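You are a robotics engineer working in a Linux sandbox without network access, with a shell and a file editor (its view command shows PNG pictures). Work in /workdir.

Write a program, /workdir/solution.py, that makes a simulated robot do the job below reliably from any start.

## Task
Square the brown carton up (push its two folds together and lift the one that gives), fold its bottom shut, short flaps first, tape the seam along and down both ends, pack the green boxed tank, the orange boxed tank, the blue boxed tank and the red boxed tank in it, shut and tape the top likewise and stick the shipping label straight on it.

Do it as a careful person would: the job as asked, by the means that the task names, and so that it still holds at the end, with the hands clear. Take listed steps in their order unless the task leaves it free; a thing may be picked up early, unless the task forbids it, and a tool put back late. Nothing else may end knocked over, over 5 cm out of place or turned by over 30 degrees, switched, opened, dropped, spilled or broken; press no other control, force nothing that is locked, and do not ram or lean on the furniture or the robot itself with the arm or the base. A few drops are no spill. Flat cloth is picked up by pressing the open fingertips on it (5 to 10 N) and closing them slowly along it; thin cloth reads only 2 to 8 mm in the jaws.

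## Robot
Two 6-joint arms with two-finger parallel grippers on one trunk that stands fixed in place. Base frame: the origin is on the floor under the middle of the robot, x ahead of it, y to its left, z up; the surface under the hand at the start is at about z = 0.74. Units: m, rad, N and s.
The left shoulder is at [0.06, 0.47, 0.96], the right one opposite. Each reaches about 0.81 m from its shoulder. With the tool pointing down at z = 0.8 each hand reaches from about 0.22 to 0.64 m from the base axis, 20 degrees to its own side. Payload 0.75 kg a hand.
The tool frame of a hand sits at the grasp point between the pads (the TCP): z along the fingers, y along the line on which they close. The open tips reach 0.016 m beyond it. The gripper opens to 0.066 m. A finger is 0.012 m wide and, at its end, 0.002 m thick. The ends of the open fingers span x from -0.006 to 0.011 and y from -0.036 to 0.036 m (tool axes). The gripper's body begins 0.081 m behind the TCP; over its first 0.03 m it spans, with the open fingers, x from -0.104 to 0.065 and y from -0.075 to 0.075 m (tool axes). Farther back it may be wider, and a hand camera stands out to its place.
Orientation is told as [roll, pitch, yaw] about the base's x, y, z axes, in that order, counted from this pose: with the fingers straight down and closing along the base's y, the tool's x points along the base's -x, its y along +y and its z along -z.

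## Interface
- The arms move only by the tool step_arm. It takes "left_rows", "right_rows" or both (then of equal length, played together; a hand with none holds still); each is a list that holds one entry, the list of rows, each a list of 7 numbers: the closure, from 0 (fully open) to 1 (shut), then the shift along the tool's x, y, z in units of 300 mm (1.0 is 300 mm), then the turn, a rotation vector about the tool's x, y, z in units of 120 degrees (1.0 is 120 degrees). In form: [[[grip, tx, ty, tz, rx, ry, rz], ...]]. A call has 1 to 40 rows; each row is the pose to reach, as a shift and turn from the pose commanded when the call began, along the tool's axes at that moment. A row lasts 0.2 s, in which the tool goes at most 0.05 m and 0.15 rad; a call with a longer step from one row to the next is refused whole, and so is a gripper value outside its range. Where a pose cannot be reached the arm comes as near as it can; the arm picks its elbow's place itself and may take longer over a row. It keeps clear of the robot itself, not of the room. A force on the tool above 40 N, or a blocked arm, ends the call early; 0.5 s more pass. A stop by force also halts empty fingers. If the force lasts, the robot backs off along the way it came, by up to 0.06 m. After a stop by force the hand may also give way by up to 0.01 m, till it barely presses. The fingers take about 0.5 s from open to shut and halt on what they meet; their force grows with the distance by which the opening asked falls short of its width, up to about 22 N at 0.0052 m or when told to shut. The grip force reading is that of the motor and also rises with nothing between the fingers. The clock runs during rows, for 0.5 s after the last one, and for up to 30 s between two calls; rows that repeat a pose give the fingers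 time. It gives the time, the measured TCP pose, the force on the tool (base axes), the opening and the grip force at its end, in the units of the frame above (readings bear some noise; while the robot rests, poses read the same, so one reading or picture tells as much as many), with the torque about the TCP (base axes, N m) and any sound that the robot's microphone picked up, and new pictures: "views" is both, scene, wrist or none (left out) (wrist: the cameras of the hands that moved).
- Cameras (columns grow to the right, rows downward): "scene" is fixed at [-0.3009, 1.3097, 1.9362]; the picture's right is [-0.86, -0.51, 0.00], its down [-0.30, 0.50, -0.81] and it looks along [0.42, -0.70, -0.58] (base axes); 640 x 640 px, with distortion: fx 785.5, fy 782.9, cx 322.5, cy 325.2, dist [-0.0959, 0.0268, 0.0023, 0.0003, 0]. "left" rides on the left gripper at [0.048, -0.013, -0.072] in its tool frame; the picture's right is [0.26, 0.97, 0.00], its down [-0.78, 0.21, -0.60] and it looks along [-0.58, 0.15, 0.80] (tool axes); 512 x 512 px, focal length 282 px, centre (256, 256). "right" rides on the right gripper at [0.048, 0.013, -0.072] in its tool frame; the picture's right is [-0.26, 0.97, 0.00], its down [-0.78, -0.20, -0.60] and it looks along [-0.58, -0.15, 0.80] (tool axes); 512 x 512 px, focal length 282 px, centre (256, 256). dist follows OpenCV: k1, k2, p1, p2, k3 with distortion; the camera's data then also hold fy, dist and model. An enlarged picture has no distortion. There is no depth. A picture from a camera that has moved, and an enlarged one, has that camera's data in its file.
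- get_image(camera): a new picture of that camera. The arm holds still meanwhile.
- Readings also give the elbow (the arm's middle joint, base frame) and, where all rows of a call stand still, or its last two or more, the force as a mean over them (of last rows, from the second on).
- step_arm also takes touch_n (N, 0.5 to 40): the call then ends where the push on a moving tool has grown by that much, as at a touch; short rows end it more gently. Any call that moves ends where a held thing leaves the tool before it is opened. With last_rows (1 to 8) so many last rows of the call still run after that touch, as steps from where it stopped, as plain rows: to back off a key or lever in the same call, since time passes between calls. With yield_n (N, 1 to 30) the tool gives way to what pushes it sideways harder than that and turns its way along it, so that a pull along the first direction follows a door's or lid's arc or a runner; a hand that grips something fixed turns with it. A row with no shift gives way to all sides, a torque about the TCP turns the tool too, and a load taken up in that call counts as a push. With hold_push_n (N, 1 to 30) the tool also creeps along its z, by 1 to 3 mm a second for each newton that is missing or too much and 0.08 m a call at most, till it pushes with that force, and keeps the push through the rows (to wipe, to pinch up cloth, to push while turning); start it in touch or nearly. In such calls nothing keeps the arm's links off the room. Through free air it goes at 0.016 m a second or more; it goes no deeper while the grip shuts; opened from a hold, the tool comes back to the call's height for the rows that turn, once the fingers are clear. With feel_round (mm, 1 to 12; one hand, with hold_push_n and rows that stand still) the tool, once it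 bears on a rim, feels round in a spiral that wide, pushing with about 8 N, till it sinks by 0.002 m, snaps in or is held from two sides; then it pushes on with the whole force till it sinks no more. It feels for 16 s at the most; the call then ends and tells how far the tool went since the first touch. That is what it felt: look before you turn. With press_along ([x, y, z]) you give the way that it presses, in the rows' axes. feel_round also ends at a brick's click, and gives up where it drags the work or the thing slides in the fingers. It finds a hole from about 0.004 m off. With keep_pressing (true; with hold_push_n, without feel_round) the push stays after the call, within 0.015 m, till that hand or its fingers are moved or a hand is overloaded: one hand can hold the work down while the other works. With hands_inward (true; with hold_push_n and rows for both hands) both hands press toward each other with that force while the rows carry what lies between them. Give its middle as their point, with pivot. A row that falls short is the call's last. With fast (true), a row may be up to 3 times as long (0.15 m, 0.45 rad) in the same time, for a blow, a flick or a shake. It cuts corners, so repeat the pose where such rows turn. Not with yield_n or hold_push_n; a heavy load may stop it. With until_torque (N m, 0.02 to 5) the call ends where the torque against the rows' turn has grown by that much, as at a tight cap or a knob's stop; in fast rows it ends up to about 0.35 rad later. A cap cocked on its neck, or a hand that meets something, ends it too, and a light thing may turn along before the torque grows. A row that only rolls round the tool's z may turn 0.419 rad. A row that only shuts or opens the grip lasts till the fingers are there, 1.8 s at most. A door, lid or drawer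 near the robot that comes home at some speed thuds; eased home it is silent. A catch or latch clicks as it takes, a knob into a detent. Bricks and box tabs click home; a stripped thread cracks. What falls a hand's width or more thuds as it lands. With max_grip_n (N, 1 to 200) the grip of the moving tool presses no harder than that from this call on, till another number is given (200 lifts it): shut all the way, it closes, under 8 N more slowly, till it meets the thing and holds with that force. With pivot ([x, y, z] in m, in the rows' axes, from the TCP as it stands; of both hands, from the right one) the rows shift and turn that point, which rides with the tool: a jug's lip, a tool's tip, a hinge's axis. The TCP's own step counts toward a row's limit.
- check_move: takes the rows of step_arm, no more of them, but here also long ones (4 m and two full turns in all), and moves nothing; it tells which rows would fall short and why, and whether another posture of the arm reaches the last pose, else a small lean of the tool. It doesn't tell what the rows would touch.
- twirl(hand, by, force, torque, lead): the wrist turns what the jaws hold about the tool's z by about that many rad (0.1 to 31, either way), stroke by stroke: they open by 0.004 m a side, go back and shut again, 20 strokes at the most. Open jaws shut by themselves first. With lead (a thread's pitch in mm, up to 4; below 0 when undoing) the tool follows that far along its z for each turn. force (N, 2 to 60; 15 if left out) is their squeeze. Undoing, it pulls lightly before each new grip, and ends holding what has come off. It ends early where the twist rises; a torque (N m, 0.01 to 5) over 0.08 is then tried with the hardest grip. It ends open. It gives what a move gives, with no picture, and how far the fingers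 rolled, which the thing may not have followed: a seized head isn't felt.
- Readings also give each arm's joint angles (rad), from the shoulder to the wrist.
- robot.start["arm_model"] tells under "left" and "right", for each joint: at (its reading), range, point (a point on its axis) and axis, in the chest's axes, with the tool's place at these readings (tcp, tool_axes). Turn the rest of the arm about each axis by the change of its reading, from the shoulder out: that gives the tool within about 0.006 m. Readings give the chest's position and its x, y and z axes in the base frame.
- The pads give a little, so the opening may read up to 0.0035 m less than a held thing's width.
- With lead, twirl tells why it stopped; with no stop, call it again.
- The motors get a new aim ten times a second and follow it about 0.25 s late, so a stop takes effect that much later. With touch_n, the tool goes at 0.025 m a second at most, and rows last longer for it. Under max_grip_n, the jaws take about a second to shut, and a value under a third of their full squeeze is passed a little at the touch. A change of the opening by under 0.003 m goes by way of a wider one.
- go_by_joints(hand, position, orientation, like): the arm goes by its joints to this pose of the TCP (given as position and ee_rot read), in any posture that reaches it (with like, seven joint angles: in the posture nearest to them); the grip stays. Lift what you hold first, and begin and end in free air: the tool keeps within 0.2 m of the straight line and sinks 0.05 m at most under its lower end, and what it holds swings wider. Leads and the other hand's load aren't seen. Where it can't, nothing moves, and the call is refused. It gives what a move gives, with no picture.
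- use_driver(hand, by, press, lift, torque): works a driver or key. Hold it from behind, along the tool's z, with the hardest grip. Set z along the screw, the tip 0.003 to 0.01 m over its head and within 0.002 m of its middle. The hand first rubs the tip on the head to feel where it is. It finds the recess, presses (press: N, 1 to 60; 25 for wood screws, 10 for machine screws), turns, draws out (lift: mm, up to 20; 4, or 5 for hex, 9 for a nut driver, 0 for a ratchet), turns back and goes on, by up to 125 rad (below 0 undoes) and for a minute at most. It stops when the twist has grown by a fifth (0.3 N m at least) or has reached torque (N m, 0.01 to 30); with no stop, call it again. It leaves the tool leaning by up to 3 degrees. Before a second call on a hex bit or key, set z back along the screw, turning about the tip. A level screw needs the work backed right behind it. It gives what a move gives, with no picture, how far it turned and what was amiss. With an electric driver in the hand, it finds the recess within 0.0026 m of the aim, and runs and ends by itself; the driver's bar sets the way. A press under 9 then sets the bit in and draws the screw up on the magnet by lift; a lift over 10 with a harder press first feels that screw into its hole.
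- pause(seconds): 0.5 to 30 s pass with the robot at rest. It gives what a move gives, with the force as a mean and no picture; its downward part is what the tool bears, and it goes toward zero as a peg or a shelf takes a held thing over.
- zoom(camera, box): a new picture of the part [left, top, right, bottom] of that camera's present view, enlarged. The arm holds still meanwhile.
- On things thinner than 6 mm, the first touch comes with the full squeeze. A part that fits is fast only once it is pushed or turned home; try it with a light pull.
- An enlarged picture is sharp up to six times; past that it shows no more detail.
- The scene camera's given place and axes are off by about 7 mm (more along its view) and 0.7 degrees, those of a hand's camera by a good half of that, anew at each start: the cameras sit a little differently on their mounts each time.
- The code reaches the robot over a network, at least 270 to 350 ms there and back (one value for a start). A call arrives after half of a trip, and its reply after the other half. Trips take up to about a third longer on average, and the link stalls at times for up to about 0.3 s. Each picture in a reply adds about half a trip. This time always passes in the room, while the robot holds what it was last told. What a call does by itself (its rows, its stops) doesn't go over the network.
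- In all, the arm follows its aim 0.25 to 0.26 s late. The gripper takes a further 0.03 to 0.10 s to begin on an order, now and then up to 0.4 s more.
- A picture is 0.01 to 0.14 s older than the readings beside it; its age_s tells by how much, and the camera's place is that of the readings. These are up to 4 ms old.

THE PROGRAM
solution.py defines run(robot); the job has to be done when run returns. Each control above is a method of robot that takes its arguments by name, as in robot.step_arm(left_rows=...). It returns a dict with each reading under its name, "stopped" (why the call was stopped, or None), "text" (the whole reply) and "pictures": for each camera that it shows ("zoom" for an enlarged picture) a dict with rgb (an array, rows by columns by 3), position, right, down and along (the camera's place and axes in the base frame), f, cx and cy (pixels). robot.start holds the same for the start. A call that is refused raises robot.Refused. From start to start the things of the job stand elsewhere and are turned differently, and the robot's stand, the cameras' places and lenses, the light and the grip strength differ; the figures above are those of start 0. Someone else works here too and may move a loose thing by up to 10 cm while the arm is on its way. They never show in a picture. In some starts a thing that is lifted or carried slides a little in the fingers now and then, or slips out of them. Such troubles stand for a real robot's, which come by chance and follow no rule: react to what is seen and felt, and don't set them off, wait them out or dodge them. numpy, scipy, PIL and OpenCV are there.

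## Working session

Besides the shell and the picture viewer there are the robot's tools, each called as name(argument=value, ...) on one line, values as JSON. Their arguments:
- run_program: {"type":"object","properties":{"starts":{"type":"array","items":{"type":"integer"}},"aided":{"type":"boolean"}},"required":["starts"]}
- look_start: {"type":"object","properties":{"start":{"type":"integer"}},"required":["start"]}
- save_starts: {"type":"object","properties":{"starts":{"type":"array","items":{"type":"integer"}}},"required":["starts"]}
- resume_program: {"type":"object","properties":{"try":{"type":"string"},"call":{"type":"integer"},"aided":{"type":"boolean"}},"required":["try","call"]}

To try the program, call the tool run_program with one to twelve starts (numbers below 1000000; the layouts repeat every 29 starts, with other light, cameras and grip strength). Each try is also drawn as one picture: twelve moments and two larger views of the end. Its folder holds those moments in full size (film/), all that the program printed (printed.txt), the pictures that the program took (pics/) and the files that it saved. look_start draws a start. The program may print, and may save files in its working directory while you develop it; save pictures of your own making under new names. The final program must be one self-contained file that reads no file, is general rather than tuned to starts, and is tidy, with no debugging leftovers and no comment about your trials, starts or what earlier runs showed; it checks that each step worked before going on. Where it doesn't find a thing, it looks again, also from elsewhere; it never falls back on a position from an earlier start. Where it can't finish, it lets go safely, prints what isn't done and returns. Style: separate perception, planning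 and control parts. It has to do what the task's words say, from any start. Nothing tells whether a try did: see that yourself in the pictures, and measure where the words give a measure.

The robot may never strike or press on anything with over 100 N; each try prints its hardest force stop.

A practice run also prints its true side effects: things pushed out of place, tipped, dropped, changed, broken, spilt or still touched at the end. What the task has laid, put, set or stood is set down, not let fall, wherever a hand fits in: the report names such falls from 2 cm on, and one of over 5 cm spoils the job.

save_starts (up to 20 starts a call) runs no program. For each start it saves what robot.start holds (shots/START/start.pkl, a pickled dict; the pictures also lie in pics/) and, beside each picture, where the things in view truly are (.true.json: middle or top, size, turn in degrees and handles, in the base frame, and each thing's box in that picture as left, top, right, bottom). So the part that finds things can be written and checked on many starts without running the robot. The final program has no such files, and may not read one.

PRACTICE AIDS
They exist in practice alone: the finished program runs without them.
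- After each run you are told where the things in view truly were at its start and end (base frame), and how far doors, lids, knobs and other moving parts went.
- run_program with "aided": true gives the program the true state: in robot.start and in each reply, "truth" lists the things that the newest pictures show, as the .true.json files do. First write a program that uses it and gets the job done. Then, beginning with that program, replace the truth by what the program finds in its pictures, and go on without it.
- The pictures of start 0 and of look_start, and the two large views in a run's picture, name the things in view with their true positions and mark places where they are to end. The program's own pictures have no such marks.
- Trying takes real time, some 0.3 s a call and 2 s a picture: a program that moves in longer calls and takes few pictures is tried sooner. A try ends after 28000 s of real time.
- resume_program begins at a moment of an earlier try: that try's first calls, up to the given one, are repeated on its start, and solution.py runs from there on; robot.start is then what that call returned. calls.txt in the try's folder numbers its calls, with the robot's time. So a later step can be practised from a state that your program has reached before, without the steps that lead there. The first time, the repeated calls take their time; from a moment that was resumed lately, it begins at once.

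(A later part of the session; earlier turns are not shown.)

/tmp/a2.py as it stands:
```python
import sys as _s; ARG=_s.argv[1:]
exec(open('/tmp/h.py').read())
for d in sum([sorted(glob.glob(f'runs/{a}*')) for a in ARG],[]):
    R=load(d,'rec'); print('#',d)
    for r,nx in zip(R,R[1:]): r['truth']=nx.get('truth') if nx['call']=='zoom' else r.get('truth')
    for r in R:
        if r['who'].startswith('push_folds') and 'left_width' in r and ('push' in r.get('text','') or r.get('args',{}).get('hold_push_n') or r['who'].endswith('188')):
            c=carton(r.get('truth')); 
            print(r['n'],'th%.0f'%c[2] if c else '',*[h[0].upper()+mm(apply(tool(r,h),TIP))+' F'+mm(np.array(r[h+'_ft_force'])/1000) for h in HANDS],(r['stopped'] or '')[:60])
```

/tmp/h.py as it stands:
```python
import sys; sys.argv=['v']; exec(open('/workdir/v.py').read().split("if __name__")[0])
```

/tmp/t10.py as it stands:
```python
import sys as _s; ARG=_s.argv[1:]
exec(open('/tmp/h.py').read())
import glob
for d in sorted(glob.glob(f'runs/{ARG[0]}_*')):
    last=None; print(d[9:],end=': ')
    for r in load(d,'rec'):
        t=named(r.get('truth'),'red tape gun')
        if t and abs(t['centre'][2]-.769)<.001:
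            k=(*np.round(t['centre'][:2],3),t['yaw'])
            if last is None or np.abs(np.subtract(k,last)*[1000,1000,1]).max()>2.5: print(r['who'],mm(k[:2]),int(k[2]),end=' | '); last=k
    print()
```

```bash
cd /workdir && ./v.py calls 061:36 '62-88' cta | cut -c1-130; ./v.py seen 061:36 'lying' | cut -c1-100; python3 /tmp/a2.py 061_start37 061_start18 061_start39| cut -c1-120; python3 /tmp/t10.py 061 | cut -c1-200
```

```text
# 36
62 201 C414,-12,754 az89 th2.0 t90 L-3,135,2 R5,-285,16  
63 204 C419,-10,757 az90 th2.0 t90 L0,137,1 R10,-282,21  
64 204 C423,-9,756 az90 th8.9 t90 L5,137,2 R15,-281,21  
65 204 C428,-9,755 az89 th8.0 t90 L10,138,1 R19,-281,18  
66 204 C424,-10,754 az89 th7.6 t90 L8,138,2 R12,-281,17  
67 213 C429,-6,778 az89 th24.9 t90 L12,135,2 R18,-270,63  
68 215 C429,28,823 az89 th78.2 t90 L12,117,3 R18,-183,152  
69 218 C430,-26,784 az88 th29.7 t90 L16,113,4 R10,-310,65  
70 220 C430,-26,784 az88 th29.6 t90 L12,118,62 R12,-308,105  
71 68 C430,-26,784 az88 th29.6 t90 L4,141,64 R2,-289,106  
72 68 C430,-26,784 az88 th29.6 t90 L-110,88,247 R3,-289,107  
73 68 C430,-26,784 az88 th29.6 t90 L-111,88,246 R5,-291,113  
74 68 C430,-26,784 az88 th29.6 t90 L-110,88,246 R-126,-236,247  
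77 228 C430,-27,784 az88 th29.6 t90 L0,110,61 R-125,-243,247  
78 228 C430,-26,784 az88 th29.6 t90 L1,109,61 R1,-238,125  
79 229 C430,-26,784 az88 th29.6 t90 L0,109,26 R0,-238,90  
80 230 C430,-26,784 az88 th29.6 t90 L-1,109,18 R0,-239,79  
81 231 C434,-20,787 az89 th31.1 t90 L3,108,19 R6,-222,87  
82 233 C430,-12,784 az88 th30.1 t90 L-5,71,103 R-7,-225,93  
83 233 C431,-1,794 az88 th37.4 t90 L-7,57,130 R-5,-221,115  
84 233 C432,5,797 az88 th38.5 t90 L-7,58,138 R-5,-217,123  
85 233 C432,15,799 az88 th38.6 t90 L-4,49,152 R-5,-204,132  
86 233 C432,26,799 az88 th38.9 t90 L-5,39,167 R-5,-192,139  
87 237 C430,24,782 az87 th28.4 t90 L-33,-1,132 R-51,-192,133  
88 240 C430,24,782 az87 th28.4 t90 L-35,-15,131 R-46,-175,131  
36 51 lying 0.96/284 413,64,740 1 3 | true d-2,2,-2 1
36 76 lying 0.95/282 430,47,740 -1 30 | true d-2,4,-2 1
36 111 lying 0.85/246 432,97,740 -2 29 | true d-1,2,-2 1
36 121 lying 0.94/300 410,72,740 0 3 | true d-2,4,-2 1
36 146 lying 0.95/280 420,60,740 0 23 | true d-2,3,-2 1
# runs/061_start37
59 th2 L431,108,749 F-6,22,1 R424,-311,758 F-3,-18,-1 
60 th10 L437,108,749 F-6,24,2 R428,-310,761 F-5,-23,3 
61 th5 L444,109,744 F0,1,0 R431,-312,760 F-2,-2,1 stopped in row 12 (right hand): the arm was blocked (hand on
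91 th2 L428,106,748 F-6,20,1 R421,-313,763 F-4,-17,0 
92 th10 L434,105,748 F-7,25,1 R425,-313,764 F-4,-24,3 
93 th9 L437,105,744 F-7,28,0 R426,-313,762 F-5,-28,4 
94 th8 L431,107,744 F7,10,0 R424,-311,761 F6,-12,-2 
# runs/061_start18
115 th2 L412,132,747 F-6,20,0 R426,-287,762 F-4,-18,0 
116 th10 L416,131,747 F-7,26,2 R431,-287,765 F-6,-24,4 
117 th9 L422,130,743 F-8,31,2 R436,-287,764 F-6,-29,4 
118 th9 L415,132,742 F6,11,0 R431,-286,762 F6,-13,-3 
# runs/061_start39
113 th2 L407,119,743 F-6,21,0 R414,-304,758 F-2,-18,-2 
114 th9 L411,118,742 F-7,26,2 R419,-304,761 F-4,-23,3 
115 th9 L415,117,742 F-7,32,5 R422,-304,761 F-5,-30,3 
116 th8 L411,118,742 F7,10,2 R419,-303,760 F5,-11,-3 
start18: survey:102 453,-442 -5 | take_gun:360 455,-443 -10 | put_gun_back:376 456,-448 -11 | take_gun:360 457,-451 -16 | put_gun_back:373 456,-447 -12 | 
start30: survey:105 583,-360 -3 | 
start31: survey:105 613,-293 -6 | 
start32: survey:102 517,-274 -3 | put_gun_back:373 516,-277 -4 | 
start34: survey:105 509,-311 -3 | put_gun_back:375 509,-308 -4 | put_gun_back:376 510,-311 -4 | 
start35: survey:102 509,-316 2 | take_gun:360 510,-315 -1 | put_gun_back:376 510,-317 -4 | 
start36: survey:105 459,-316 2 | push_folds:194 460,-319 1 | push_folds:195 462,-325 1 | push_folds:196 463,-328 0 | put_gun_back:376 464,-320 -3 | put_gun_back:373 468,-323 0 | 
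start37: survey:105 654,-337 12 | take_gun:360 656,-335 9 | put_gun_back:375 657,-341 6 | 
start38: survey:102 459,-316 2 | 
start39: survey:102 428,-480 3 | put_gun_back:376 435,-495 -16 | take_gun:360 436,-497 -21 | put_gun_back:376 432,-493 -16 | 
start40: survey:105 459,-366 2 | push_folds:194 459,-369 1 | push_folds:195 462,-377 0 | push_folds:199 464,-383 2 | put_gun_back:376 461,-372 -2 | 
start45: survey:105 492,-287 1 | 
```

```bash
cd /workdir; wc -l src/*.py; cat src/7_job.py
```

```text
   209 src/1_geometry.py
   108 src/2_things.py
   316 src/3_perception.py
   138 src/4_travel.py
   327 src/5_plans.py
   319 src/6_control.py
   683 src/7_job.py
  2100 total


# ======================================================================
# Control: the steps of the job
# ======================================================================

SURVEY_VIEWS = np.array([(120, 45, 0.38, -100), (-10, 40, 0.37, 0), (10, 40, 0.4, -150), (40, 40, 0.4, -130),
                         (55, 40, 0.4, 90), (100, 40, 0.36, 90)])
NO_PUSH = {hand: np.zeros(3) for hand in HANDS}
LONG_FLAPS, SHORT_FLAPS = np.array([0, 2]), np.array([1, 3])      # the upper ones, the left hand's first


class Bench:
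    """The robot with what it knows of the things on the table, and its ways of looking for them."""

    def __init__(self, robot):
        self.rig = Rig(robot)
        self.edge = 0.24                    # where the table begins
        self.flaps = np.zeros(8)            # the angles (degrees) at which the carton's flaps are expected
        self.places = {}
        self.gun_home = self.gun_dip = None  # where the tape gun belongs, and how it is gripped
        self.obstacles = {"unknown": [block((0.2, -0.6, TABLE), (0.8, 0.55, TABLE + 0.06))]}

    @property
    def work_spot(self):
        return work_spot(self.edge, self.places["gun"])

    def note(self, name, frame, extents=None):
        self.places[name] = frame
        self.obstacles[name] = [block(*extent, frame) for extent in extents or EXTENTS[name]]

    def note_carton(self, frame, parts):
        corners = np.vstack([part for _, part in parts])
        self.note("carton", frame, [(corners.min(axis=0), corners.max(axis=0))])

    def note_standing_carton(self, frame, form=None):
        form = np.r_[0, self.flaps * DEG] if form is None else form
        self.note_carton(frame, carton_parts(np.r_[form[0], np.maximum(form[1:], 0)]))
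        self.obstacles["flaps"] = [block_of(apply(frame, corners))
                                   for (_, corners), angle in zip(carton_parts(form)[1::3], self.flaps) if angle <= 0]

    def blocks(self, *without):
        return furniture(self.edge) + [one for name, own in self.obstacles.items() if name not in without for one in own]

    def travel(self, tools, **options):
        for hand, tool in tools.items():
            self.rig.travel(hand, tool, self.blocks(), **options)

    def park(self, *hands):
        self.travel({hand: PARKED[hand] for hand in hands})

    def look(self, hands, target, dip, distance, aside=0, azimuth=None, spin=0):
        """Pictures of a target; each hand looks from its own side, or so many degrees aside of that."""
        there = []
        for hand in hands:
            away = np.subtract(target, SHOULDER[hand])
            wish = (np.arctan2(away[1], away[0]) / DEG + aside if azimuth is None else azimuth, dip, distance, spin)
            tool = vantage(hand, np.array(target), np.array(wish), self.blocks(), self.rig.beside(hand))
            if tool is not None:
                self.travel({hand: tool}, rest=1)
                there.append(hand)
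        return [self.rig.picture(hand) for hand in there]

    def find(self, name, model, hands, dip, distance, middle=np.zeros(3), **options):
        """Look for a thing round its last known place, from one side after another."""
        near, pictures = self.places[name], []
        for aside, further in ((0, 0), (30, 0.06), (-30, 0.06), (0, 0.14)):
            pictures = pictures[-2:] + self.look(hands, apply(near, middle), dip, distance + further, aside)
            seen = locate(model, near, pictures, radius=0.13 + further, **options)
            if seen.good:
                return seen
        raise Trouble(f"the {name} {'tank ' * (name in TANK_PAINTS)}isn't to be seen")

    def find_lying_carton(self, angle):
        seen = self.find("carton", lying_parts, HANDS, 45, 0.4, np.array([0, -0.08, 0.02]), form=[angle * DEG], unsure=[0.2])
        self.note_carton(seen.frame, lying_parts(seen.form))
        return seen.frame, seen.form[0] / DEG

    def find_carton(self, hands=HANDS):
        unsure = np.r_[0.1, np.repeat([0.15, 0.03], 4) * (self.flaps < 90)]
        seen = self.find("carton", carton_parts, hands, 38, 0.42, form=np.r_[0, self.flaps * DEG], unsure=unsure)
        self.note_standing_carton(seen.frame, seen.form)
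        return seen

    def check_carton(self):
        """The carton's frame as both hands saw it, unless the left one now sees it elsewhere."""
        before = self.places["carton"]
        if is_near(self.find_carton(["left"]).frame, before, 0.008, 3):
            self.places["carton"] = before
        return self.places["carton"]

    def seam_is_taped(self):
        carton = self.places["carton"]
        pictures = (self.look(["left"], apply(carton, (0, 0.08, 0.04)), 40, 0.28, azimuth=-55)
                    + self.look(["right"], apply(carton, (0, -0.1, 0.03)), 35, 0.26, azimuth=100, spin=90))
        carton = locate(carton_parts, carton, pictures, form=np.r_[0, self.flaps * DEG], unsure=np.r_[0.1, np.zeros(8)], radius=0.03).frame
        return untaped_spots(top_of(carton), pictures) == 0

    def survey(self):
        """Calibrate the arms on the flat carton and find all things."""
        rig, middle, pictures = self.rig, np.array([0.44, -0.06, TABLE]), []
        self.park("right")
        for hand, side in SIDE.items():
            own = [picture for azimuth, dip, distance, spin in SURVEY_VIEWS
                   for picture in self.look([hand], middle, dip, distance, azimuth=-side * azimuth, spin=-side * spin)]
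            rig[hand].gain = colour_gain([picture.raw for picture in own])
            pictures += own
            self.park(hand)
        calibrate(rig.arms, pictures, {}, [40])
        flat = next(search(flat_parts(()), pose(middle + 0.06 * EY), 0.18, 0.5, pictures))
        flat = calibrate(rig.arms, pictures, {"carton": (flat_parts(()), flat)}, [40, 18])[0]["carton"]
        things = {"carton": (flat_parts(()), flat)}
        areas = {"left": pose((0.46, flat[1, 3] + 0.29, TABLE + TANK[2] / 2)), "right": pose((0.53, flat[1, 3] - 0.4, TABLE + GUN_HEIGHT))}
        wide = {hand: [picture for aside in (-25, 25) for picture in self.look([hand], area[:3, 3], 55, 0.38, aside)]
                for hand, area in areas.items()}
        wanted = [(paint, tank_parts(paint), "left", areas["left"], {"swing": 1.47}) for paint in TANK_PAINTS]
        wanted += [("gun", gun_parts, "right", areas["right"], {}),
                   ("label", label_parts, "right", pose((0.6, -0.48, TABLE + LABEL_HEIGHT)), {"context": feeder_parts})]
        for name, model, hand, near, options in wanted:
            self.places[name], seen = near, locate(model, near, wide[hand], radius=0.2, **options)
            seen = seen if seen.good else self.find(name, model, [hand], 55, 0.36, **options)
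            things[name] = model(())[::2], seen.frame
        frames, agreeing = calibrate(rig.arms, pictures + wide["left"] + wide["right"], things, [10, 6])
        if min(agreeing.values()) < 7:
            raise Trouble("the arms can't be calibrated on what the cameras show")
        self.edge, self.obstacles = table_edge(pictures), {}
        self.note_carton(frames.pop("carton"), flat_parts(()))
        for name, frame in frames.items():
            self.note(name, frame)


def let_go(bench):
    """Back both hands off and put down what they hold; what has slipped out is expected below the hand."""
    rig = bench.rig
    for arm in rig.arms.values():
        if arm.has_lost_load:
            bench.note(arm.held, level(arm.tool @ inverse(arm.grip), bench.places[arm.held][2, 3]))
            arm.carry(None)
    for hand, arm in rig.arms.items():
        for offset in (0.05 * EZ - 0.02 * arm.goal[:3, 2], 0.04 * unit(SHOULDER[hand] + 0.5 * EZ - arm.tip)):
            with suppress(Trouble):
                rig.shift({hand: offset}, speed=0.05, push=NO_PUSH)
                break
    if rig["right"].held == "gun":
        put_gun_back(bench)
    if rig["left"].held:
        set_tank_down(bench, bench.places[rig["left"].held])
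    rig["right"].carry(None)
    rig.set_jaws(left=FULL_OPENING, right=FULL_OPENING)


@contextmanager
def recovering(bench):
    """If there is trouble, free the hands for another try."""
    try:
        yield
    except Trouble as trouble:
        print(f"Setback: {trouble}.")
        let_go(bench)


def slide_flat_carton(bench, angle, end):
    """Press the lying carton flat and drag it to a place."""
    rig, start, ys, tops = bench.rig, bench.places["carton"], (0.07, -0.2), np.array([0.007, 0.009])
    bench.travel(on_flat(start, ys, tops + 0.03 + SHORT * sin(angle)))
    rig.move(on_flat(start, ys, tops), speed=0.03)
    rig.push({hand: -5 * EZ for hand in HANDS})
    rig.move(paths([on_flat(blend(start, end, share), ys, tops) for share in (0.5, 1)]), speed=0.04, spin=0.2)
    rig.move(on_flat(end, ys, tops + 0.04), speed=0.06, push=NO_PUSH)
    bench.note_carton(end, flat_parts(()))


def bring_flat_carton(bench, angle):
    """Have the carton lie flat where there is room at both of its folds; returns its frame there."""
    for _ in range(3):
        end = roomy_place(bench.places["carton"], bench.edge, bench.blocks("carton")[1:])
        if angle > 8 or not is_near(bench.places["carton"], end, 0.008, 2.3):
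            slide_flat_carton(bench, angle, end)
        frame, angle = bench.find_lying_carton(2)
        if is_near(frame, end, 0.018, 5):
            break
    return frame


def folds_held(rig, frame):
    """Whether the flat carton is still between the fingertips."""
    return (rig["left"].tip - rig["right"].tip) @ frame[:3, 1] > LONG + SHORT - 0.004


def push_folds(bench, frame, force):
    """Push the two folds together till the right one gives. Returns the tips' heights on the table, or None if one slid off."""
    rig, ys, closed = bench.rig, AT_FOLDS, (0.135, -0.276)
    bench.travel(on_flat(frame, (0.1, -0.27), (0.05, 0.05)))
    rig.move(paths([on_flat(frame, y, (z, z)) for y, z in (((0.1, -0.27), 0.016), (ys, 0.014), (ys, 0.006))]), speed=0.05)
    rig.settle(*HANDS)
    rig.move(on_flat(frame, ys, (0, 0)), speed=0.01, push={hand: -5 * EZ for hand in HANDS})
    heights = np.clip([rig[hand].tip[2] - TABLE for hand in HANDS], -0.004, 0.003)
    rig.move(on_flat(frame, ys, heights + (0.0005, 0.0015)), push=NO_PUSH)
    rig.move(on_flat(frame, closed, heights + (0.0005, 0.0015)), speed=0.03)
    rig.push(inward(frame[:3, 1], 8), rest=0)
    rig.move(on_flat(frame, closed, heights + (0.0005, 0.019)), speed=0.03)
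    for stage in ((16, 5, 0.002), (22, 5, 0.002), (force, 12, 0), (7, 14, -0.004)):
        if folds_held(rig, frame):
            rig.squeeze(*stage)
    return heights if folds_held(rig, frame) else None


def lift_fold(bench, frame, force):
    """Make a fold give, raise it and let it sink to where it stays."""
    rig, along, heights = bench.rig, frame[:3, 1], push_folds(bench, frame, force)
    frame = between_tips(frame, rig["left"].tip, rig["right"].tip)
    if heights is not None:
        rig.move(paths([lifting_fold(frame, heights, angle) for angle in (11, 15, 20, 25)]), speed=0.06, push=inward(along, 9))
        frames = [shifted(frame, -0.004 * k * along) for k in range(1, 6)]
        rig.move(paths([lifting_fold(frame, heights, angle) for frame, angle in zip(frames, range(35, 76, 10))]),
                 speed=0.06, push=inward(along, 2))
        frame = frames[-1]
        rig.move(paths([lifting_fold(frame, heights, angle, 0.004) for angle in range(67, 26, -10)]
                       + [lifting_fold(frame, heights, 27, 0.025)]), speed=0.08, push=NO_PUSH)
    rig.shift({"left": 0.06 * EZ + 0.005 * along, "right": 0.04 * EZ}, push=NO_PUSH)
    bench.note_carton(frame, lying_parts([22 * DEG]))


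def stand_up(bench, frame, angle):
    """Take the opened carton by its folds, stand it on its top flaps and bend it past square so that it stays square."""
    rig, along = bench.rig, frame[:3, 1]
    loose = lying_cradles(frame, angle + 3, (0.006, 0.02))
    bench.travel({hand: shifted(tool, 0.045 * EZ) for hand, tool in loose.items()})
    rig.move({hand: shifted(tool, 0.01 * EZ) for hand, tool in loose.items()})
    rig.move(loose, speed=0.02)
    rig.move(lying_cradles(frame, angle + 10), speed=0.04, push=inward(along, 4))
    for opened, dip, *gaps in ((50, 50, 0.066, 0.06), (68, 25, 0.05, 0.04), (76, 15, 0.04, 0.04), (84, 15, 0.052, 0.052), (92, 15, 0.066, 0.066)):
        rig.move(rocked_cradles(frame, opened, dip, gaps), speed=0.08, spin=0.5, opening=dict(zip(HANDS, gaps)), push=inward(along, 3))
    start, place = frame @ pose((0, -0.08, 0)), (np.clip(bench.edge + 0.12, 0.39, 0.45), -0.05)
    end = pose((*place, TABLE), start[:3, :3])
    rolling = ((94, 5, 0.2), (98, 30, 0.22), (104, 60, 0.22), (109, 85, 0.175), (111, 90, 0.15), (113, 90, 0.131))
    rig.move(paths([rolled_cradles(shifted(blend(start, end, roll / 90), height * EZ), opened, roll) for opened, roll, height in rolling]),
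             speed=0.1, spin=0.6, push=inward(along, 4))
    middle = spot((*place, 92), TABLE + 0.13)
    rig.move(paths([rolled_cradles(blend(shifted(end, 0.131 * EZ), middle, share), 113 + 17 * share, 90) for share in (0.5, 1)]),
             speed=0.05, push=inward(middle[:3, 1], 4))
    rig.move(paths([rolled_cradles(spot((*place, azimuth), TABLE + 0.13), opened, 90, back)
                    for opened, azimuth, back in ((115, 98, 0), (100, 102, 0), (90, 102, 0), (90, 102, 0.045))]), speed=0.04, push=NO_PUSH)
    bench.note_standing_carton(spot((*place, 70), TABLE + LONG_HINGE + FLAP))


def shift_carton(bench, seen, place):
    """Slide the standing carton between the fingertips to a place, or half the way if it has far to turn."""
    rig, start, end = bench.rig, seen.frame, spot(place, seen.frame[2, 3])
    end = blend(start, end, 1 if apart(start, end)[1] < 48 * DEG else 0.5)
    holds = plan_shift(start, end, bench.blocks("carton", "flaps"), bench.obstacles["flaps"])
    force = 8 if bench.flaps[4:].any() else 6       # walls with open flaps at both ends are weaker

    def go(share, push, speed=0.08, **where):
        frame = blend(start, end, share)
        rig.move({hand: on_wall(frame, hold, **where) for hand, hold in holds.items()}, speed=speed, spin=0.4,
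                 push=inward(frame[:3, :3] @ heading(holds["left"][0] * DEG), push))

    rig.set_jaws(left=FULL_OPENING, right=FULL_OPENING)
    bench.travel({hand: on_wall(start, hold, 0.02) for hand, hold in holds.items()})
    go(0, 0, 0.04)
    go(0, force)
    for share in np.linspace(0, 1, 2 + int(apart(start, end)[1] / 0.3))[1:]:
        go(share, force, rise=0.002)
    go(1, force, rise=-0.002)
    go(1, 0, 0.05, out=0.02)
    bench.note_standing_carton(end, seen.form)


def bring_carton(bench, place):
    """Have the carton stand at a place; returns its sighting there."""
    for _ in range(6):
< truncated lines 282-375 >
...ed=0.1, spin=0.5)


def put_gun_back(bench):
    rig, way = bench.rig, plan_gun_grasp(bench.gun_home, bench.blocks()[1:], [bench.gun_dip])[1][::-1]
    bench.park("left")
    bench.travel({"right": way[0]})
    rig.move({"right": way[:-1]}, speed=0.08, spin=0.5)
    rig["right"].carry(None)
    rig.move({"right": way[-2]})
    rig.set_jaws(right=0.045)
    rig.move({"right": way[-1]})
    bench.note("gun", bench.gun_home)
    rig.set_jaws(right=FULL_OPENING)


def seen_grip(bench, top, grip):
    """The gun sags in the jaws as it is raised: show it to the left camera, and return the grip as it is."""
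    rig = bench.rig
    bench.travel({"right": gun_on(top, -0.17, 0.07, 110) @ grip})
    neck = rig["right"].tool @ inverse(grip) @ pose(GUN_NECK)
    for aside in (0, 15, -15):
        pictures = bench.look(["left"], apply(top, (0, -0.17, 0.08)), 25, 0.26, azimuth=yaw_of(top) / DEG - 90 + aside)
        seen = fit(held_gun_parts, neck, np.zeros(0), [0.006, 0.0005, 0.002, 0.01, 0.03, 0.004], pictures, (20, 14, 9, 5, 3, 2))
        if seen.support > 0.45 and seen.count > 30:
            return pose(GUN_NECK) @ inverse(seen.frame) @ rig["right"].tool
    raise Trouble("the tape gun isn't to be seen in the hand")


def run_tape(bench, carton):
    """Roll tape up the far end, along the seam and down the near end, and cut it."""
    top = top_of(carton)
    rig, planned, (across, ahead, _) = bench.rig, bench.rig["right"].grip, top[:3, :3].T
    grip = seen_grip(bench, top, planned)
    end, height = OUTSIDE[1] + ROLLER_RADIUS - 0.004, ROLLER_RADIUS - 0.002

    def tools(steps):
        return [within_reach(shifted(gun_on(top, *step), 0.003 * across), grip, np.sign(step[0])) for step in steps]

    def lead(*steps):
        rig.move({"right": tools(steps)}, speed=0.05, push=NO_PUSH)

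    def roll(way, force, steps, run_out=()):
        rig.stroke("right", tools(steps), axes(way, x=across), force, tools(run_out))

    bench.travel({"left": holding_down(top, -0.003, 0.075, 0.07)})
    lead((-0.185, 0.02, 130), (-0.17, -0.055, 143))
    rig.move({"left": holding_down(top, -0.003, 0.075, 0.025)}, speed=0.05)
    rig.move({"left": holding_down(top, -0.002, 0.075, 0)}, speed=0.03, opening={"left": 0.04}, push={"left": -14 * EZ})
    roll(ahead, 4.3, [(-end, z, 143) for z in (-0.055, -0.04, -0.023, -0.006)], [(-end, 0.002, 143)])
    lead((-end - 0.004, 0.015, 135), (-0.128, 0.022, 115), (-0.11, 0.018, 85))
    roll(-EZ, 6, [(y, height, 79) for y in (-0.109, -0.085, -0.055, -0.025)])
    rig.move({"left": holding_down(top, 0, 0.075, 0.04)}, speed=0.05, push=NO_PUSH, opening={"left": FULL_OPENING})
    bench.flaps[:4] = 90
    bench.note_standing_carton(carton)
    bench.travel({"left": holding_down(top, 0.062, 0.025, 0.025, 50, -160)})
    rig.move({"left": holding_down(top, 0.062, 0.025, 0, 50, -160)}, speed=0.03, push={"left": -12 * EZ})
    grip = blend(grip, planned, 0.3)
    roll(-EZ, 6, [(y, height, handle) for y, handle in ((-0.02, 79), (0.01, 78), (0.04, 77), (0.068, 73), (0.092, 66))],
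         [(0.108, height, 58), (0.118, height, 50)])
    lead((0.132, 0.016, 40), (end + 0.009, 0.01, 28), (end + 0.01, -0.012, 20))
    roll(-ahead, 4.3, [(end, z, np.interp(top[2, 3] + z, (0.79, 0.83), (27, 20))) for z in (-0.012, -0.025, -0.04, -0.053)])
    lead((end + 0.004, -0.055, 45), (end + 0.006, -0.055, 60), (end + 0.014, -0.055, 80))
    lead((0.2, -0.055, 60), (0.24, -0.055, 60))
    rig.move({"left": holding_down(top, 0.08, 0.03, 0.03, 50, -160)}, speed=0.1, push=NO_PUSH)


def tape_seam(bench):
    """Tape the upper seam, and once more if the tape shows a gap."""
    for _ in range(4):
        bring_carton(bench, bench.work_spot)
        with recovering(bench):
            take_gun(bench)
            run_tape(bench, bench.check_carton())
            put_gun_back(bench)
            if bench.seam_is_taped():
                return
    raise Trouble("the tape doesn't cover the seam")


def shut_flaps(bench):
    crease_short_flaps(bench)
    with recovering(bench):
        return fold_long_flaps(bench)
    return fold_long_flaps(bench)


def turn_over(bench):
    """Lift the carton between the fingertips and turn it end over end onto its taped bottom."""
    rig, start = bench.rig, bring_carton(bench, TURN_SPOT).frame
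    end, dips = spot(PACK_SPOT, TABLE + OUTSIDE[2]), np.array([42, 50])

    def holds(frame, rise, tilt, roll=0, out=0.0):
        spin = about(apply(frame, rise * EZ), frame[:3, 0] * roll * DEG)
        return {hand: spin @ frame @ tip_at((side * (OUTSIDE[0] + out + 0.005 * sin(abs(dip))), 0, rise), pointing(90 + 90 * side, dip))
                for (hand, side), dip in zip(SIDE.items(), tilt * dips * cos(roll))}

    rig.set_jaws(left=FULL_OPENING, right=0.012)
    bench.travel(holds(start, -0.011, 1, out=0.02))
    rig.move(holds(start, -0.011, 1), speed=0.04, push=inward(start[:3, 0], 3))
    rig.push(inward(start[:3, 0], 8))
    rig.move(paths([holds(start, rise, tilt) for rise, tilt in ((0.02, 1), (0.06, 0.6), (0.1, 0.2))]), speed=0.06, spin=0.3)
    rig.move(paths([holds(start, 0.1, 0.2, roll) for roll in range(10, 181, 10)]), speed=0.06, spin=0.5)
    high = shifted(start, 0.089 * EZ)
    rig.move(paths([holds(blend(high, end, share), 0.011, min(1, 0.2 + share), 180) for share in np.linspace(0.1, 1, 10)]),
             speed=0.06, spin=0.3)
    rig.move(holds(end, 0.009, 1, 180, 0.02), speed=0.05, push=NO_PUSH)
    bench.flaps = np.roll(bench.flaps, 4)
    bench.note_standing_carton(end)
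    rig.set_jaws(right=FULL_OPENING)
    bench.find_carton()


def flare_long_flaps(bench, seen):
    """Bend the upper long flaps outward, both at once so that the carton stays put."""
    rig, behind = bench.rig, SHORT / 2 - FLAP * np.sin(seen.form[1 + LONG_FLAPS]) - 0.017
    rig.set_jaws(left=0, right=0)
    bench.travel(inside_long_flaps(seen.frame, behind, 0.1))
    rig.move(paths([inside_long_flaps(seen.frame, *step) for step in ((behind, 0.068), ((0.09, 0.09), 0.061), ((0.122, 0.122), 0.055))]), speed=0.04)
    rig.wait(5)
    rig.move(paths([inside_long_flaps(seen.frame, (0.085, 0.085), z) for z in (0.07, 0.11)]), speed=0.06)
    rig.set_jaws(left=FULL_OPENING, right=FULL_OPENING)
    bench.flaps[LONG_FLAPS] = -16
    bench.note_standing_carton(seen.frame)


def take_tank(bench, paint, tumbled=False):
    """Take a tank with the left hand and lift it; one that has tumbled may lie on its side."""
    rig, options = bench.rig, {"swing": 1.47, "form": [0], "unsure": [0.006 * tumbled]}
    rig.set_jaws(left=FULL_OPENING)
    for _ in range(6):
        tool, grip = plan_tank_grasp(bench.places[paint], bench.blocks(paint)[1:])
        bench.travel({"left": shifted(tool, 0.07 * EZ)}, rest=1)
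        seen = locate(tank_parts(paint), bench.places[paint], [rig.picture("left")], **options)
        seen = seen if seen.good else bench.find(paint, tank_parts(paint), ["left"], 52, 0.28, **options)
        tool = seen.frame @ inverse(bench.places[paint]) @ tool
        moved = not is_near(seen.frame, bench.places[paint], 0.012, 6)
        bench.note(paint, seen.frame)
        if not moved:
            break
    rig.move({"left": shifted(tool, 0.025 * EZ)}, speed=0.08)
    rig.settle("left")
    rig.move({"left": tool}, speed=0.04)
    rig.set_jaws(left=0)
    rig["left"].carry(paint, grip)
    bench.places[paint] = level(tool @ inverse(grip), TABLE + TANK[2] / 2)
    del bench.obstacles[paint]
    rig.shift({"left": 0.06 * EZ}, speed=0.08)


def set_tank_down(bench, place):
    rig, paint, tool = bench.rig, bench.rig["left"].held, place @ bench.rig["left"].grip
    bench.travel({"left": shifted(tool, 0.06 * EZ)})
    rig.settle("left")
    rig.move({"left": tool}, speed=0.05)
    rig["left"].carry(None)
    rig.set_jaws(left=FULL_OPENING)
    rig.shift({"left": 0.06 * EZ}, speed=0.1)
    bench.note(paint, place)


def clear_work_area(bench):
    """Set tanks that are in the way further to the left; if that isn't enough, all of them, the outer ones first."""
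    places = bench.places
    corner = bench.edge, max(apply(places[paint], box(-TANK / 2, TANK / 2))[:, 1].max() for paint in TANK_PAINTS)
    flat = roomy_place(places["carton"], bench.edge, bench.blocks("carton")[1:])

    def further(paint):
        return plan_set_down(places[paint], corner, bench.blocks(paint)[1:])

    chosen = [paint for paint in TANK_PAINTS if in_the_way(places[paint], flat)]
    if any(further(paint)[1, 3] < NEAREST_TANK for paint in chosen):
        chosen = TANK_PAINTS
    for paint in sorted(chosen, key=lambda paint: -places[paint][1, 3]):
        place = further(paint)
        for tumbled in (False, True) * (place is not places[paint]):
            with recovering(bench):
                take_tank(bench, paint, tumbled)
                set_tank_down(bench, place)
                break


def stow_tank(bench, y, roll):
    """Set the held tank down in the carton, or on what it meets there."""
    rig, arm = bench.rig, bench.rig["left"]
    way = way_into(bench.find_carton(["right"]).frame, arm.grip, y, roll)
    bench.travel({"left": way[0]})
    rig.move({"left": way[1:3]}, speed=0.08)
    if apart(arm.tool, arm.goal)[0] > 0.015:
        raise Trouble("the tank doesn't go into the carton")
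    rig.settle("left")
    for share in (0.4, 0.7, 1):
        rig.move({"left": blend(way[2], way[3], share)}, speed=0.04)
        if arm.tool[2, 3] > arm.goal[2, 3] + 0.009:
            break
    arm.carry(None)
    rig.set_jaws(left=0.064 if roll else 0.058)
    rig.move({"left": way[2]}, speed=0.05)
    rig.move({"left": way[1::-1]}, speed=0.12)


def pack_tank(bench, paint, berth):
    """Get a tank into the carton; after a setback, look for it there and then on the table."""
    for tumbled in (False, True, True, True):
        with recovering(bench):
            take_tank(bench, paint, tumbled)
            stow_tank(bench, *berth)
            return
        carton = bench.find_carton(["right"]).frame
        if shows_inside(paint, carton, bench.look(["left"], carton[:3, 3], 80, 0.3, azimuth=-90, spin=180)):
            return
        bench.note(paint, bench.find(paint, tank_parts(paint), ["left"], 55, 0.34, swing=1.47, form=[0], unsure=[0.006]).frame)
    raise Trouble(f"the {paint} tank can't be packed")


def pack(bench):
    """Stand the tanks side by side across the carton, the outer ones first."""
    flare_long_flaps(bench, bring_carton(bench, PACK_SPOT))
    bench.park("right")
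    for paint, berth in zip(TANK_PAINTS, BERTHS):
        pack_tank(bench, paint, berth)


def shut_top(bench):
    bring_carton(bench, bench.work_spot)
    shut_flaps(bench)


def take_label(bench, place):
    """Pinch the label's free end and peel it off its feeder; returns the hand's swing."""
    rig = bench.rig
    for _ in range(3):
        label = bench.find("label", label_parts, ["right"], 60, 0.18, context=feeder_parts).frame
        bench.note("label", label)
        swing, pitch = plan_pinch(label, place, bench.blocks("label", "carton"))
        bench.travel({"right": pinch(label, -0.075, 0, pitch, swing)}, opening={"right": 0.016})
        rig.settle("right")
        seen = locate(label_parts, label, [rig.picture("right")], radius=0.03)
        if seen.support > 0.5 and apart(seen.frame, label)[0] < 0.02:
            break
        rig.set_jaws(right=0.04)
    rig.move({"right": pinch(label, -0.045, 0, pitch, swing)}, speed=0.03)
    rig.settle("right")
    rig.set_jaws(right=0)
    rig.move({"right": [pinch(label, x, z, pitch, swing) for x, z in ((-0.05, 0.02), (-0.06, 0.06), (-0.07, 0.14))]}, speed=0.05)
    rig["right"].carry("label", pinch(np.eye(4), -0.045, 0, 0, swing))
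    return swing


def aim_label(bench, top, swing):
    """Show the held label to the left camera; returns the place to aim at, allowing for how it has turned in the jaws."""
    rig, place = bench.rig, label_place(top)
    bench.travel({"right": pinch(place, -0.03, 0.09, 15, swing)})
    rig.settle("right")
    pictures = bench.look(["left"], apply(place, (0.01, 0, 0.07)), 58, 0.24, azimuth=yaw_of(top) / DEG - 90)
    expected = drooping(rig["right"].tool @ inverse(rig["right"].grip))
    seen = fit(label_parts, expected, np.zeros(0), [0.004, 0.008, 0.002, 0.02, 0.05, 0.15], pictures, (28, 20, 14, 9, 5, 3, 2))
    if seen.count < 10:
        raise Trouble("the label isn't in the fingers")
    _, aside, _, _, _, yaw = offset_of(inverse(expected) @ seen.frame) * seen.good
    return place @ inverse(pose(aside * EY, turn(yaw * EZ)))


def lay_label(bench, top, aim, swing):
    """Lay the label on, far end first, and pat it down while the right hand draws out from under it."""
    rig = bench.rig
    rig.move({"right": [pinch(aim, *step, swing) for step in ((-0.03, 0.085, 15), (-0.032, 0.05, 15), (-0.044, 0.025, 20), (-0.048, 0.007, 28))]},
             speed=0.03)
    rig["right"].carry(None)

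    def over(y, z):
        return holding_down(top, LABEL_PLACE[0], LABEL_PLACE[1] + y, z, 52)

    bench.travel({"left": over(0.04, 0.03)}, opening={"left": 0.04})
    for y in (0.045, 0.015, -0.01, -0.03, -0.048):
        rig.move({"left": [over(y, 0.012), over(y, 0)]}, speed=0.04)
        rig.push({"left": -8 * EZ})
        if y == 0.015:
            rig.set_jaws(right=0.006)
            rig.move({"right": pinch(aim, -0.08, 0.009, 28, swing)}, speed=0.02)
            rig.move({"right": pinch(aim, -0.14, 0.06, 28, swing)})
        rig.shift({"left": 0.015 * EZ}, push=NO_PUSH)
    rig.move({"left": over(0, 0.05)})
    rig.set_jaws(left=FULL_OPENING, right=FULL_OPENING)


def stick_label(bench):
    for _ in range(3):
        top = top_of(bring_carton(bench, bench.work_spot).frame)
        with recovering(bench):
            swing = take_label(bench, label_place(top))
            top = top_of(bench.check_carton())
            lay_label(bench, top, aim_label(bench, top, swing), swing)
            break
    place = bench.places["label"] = label_place(top_of(bench.find_carton().frame))
    if not is_near(bench.find("label", label_parts, HANDS, 60, 0.3).frame, place, 0.04, 10):
        raise Trouble("the label isn't straight on the carton")


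STEPS = (("finding the things", Bench.survey), ("squaring the carton up", square_up), ("folding the bottom shut", shut_flaps),
         ("taping the bottom", tape_seam), ("turning the carton over", turn_over), ("packing the tanks", pack),
         ("folding the top shut", shut_top), ("taping the top", tape_seam), ("sticking the label on", stick_label))


def run(robot):
    bench = Bench(robot)
    for done, (_, step) in enumerate(STEPS):
        try:
            step(bench)
        except (Trouble, robot.Refused) as trouble:
            print(f"Stopped: {trouble}. Not done: {', '.join(name for name, _ in STEPS[done:])}.")
            with suppress(Trouble, robot.Refused):
                let_go(bench)
            break
    else:
        print("The carton is packed, taped and labelled.")
    with suppress(Trouble, robot.Refused):
        bench.park(*HANDS)
```

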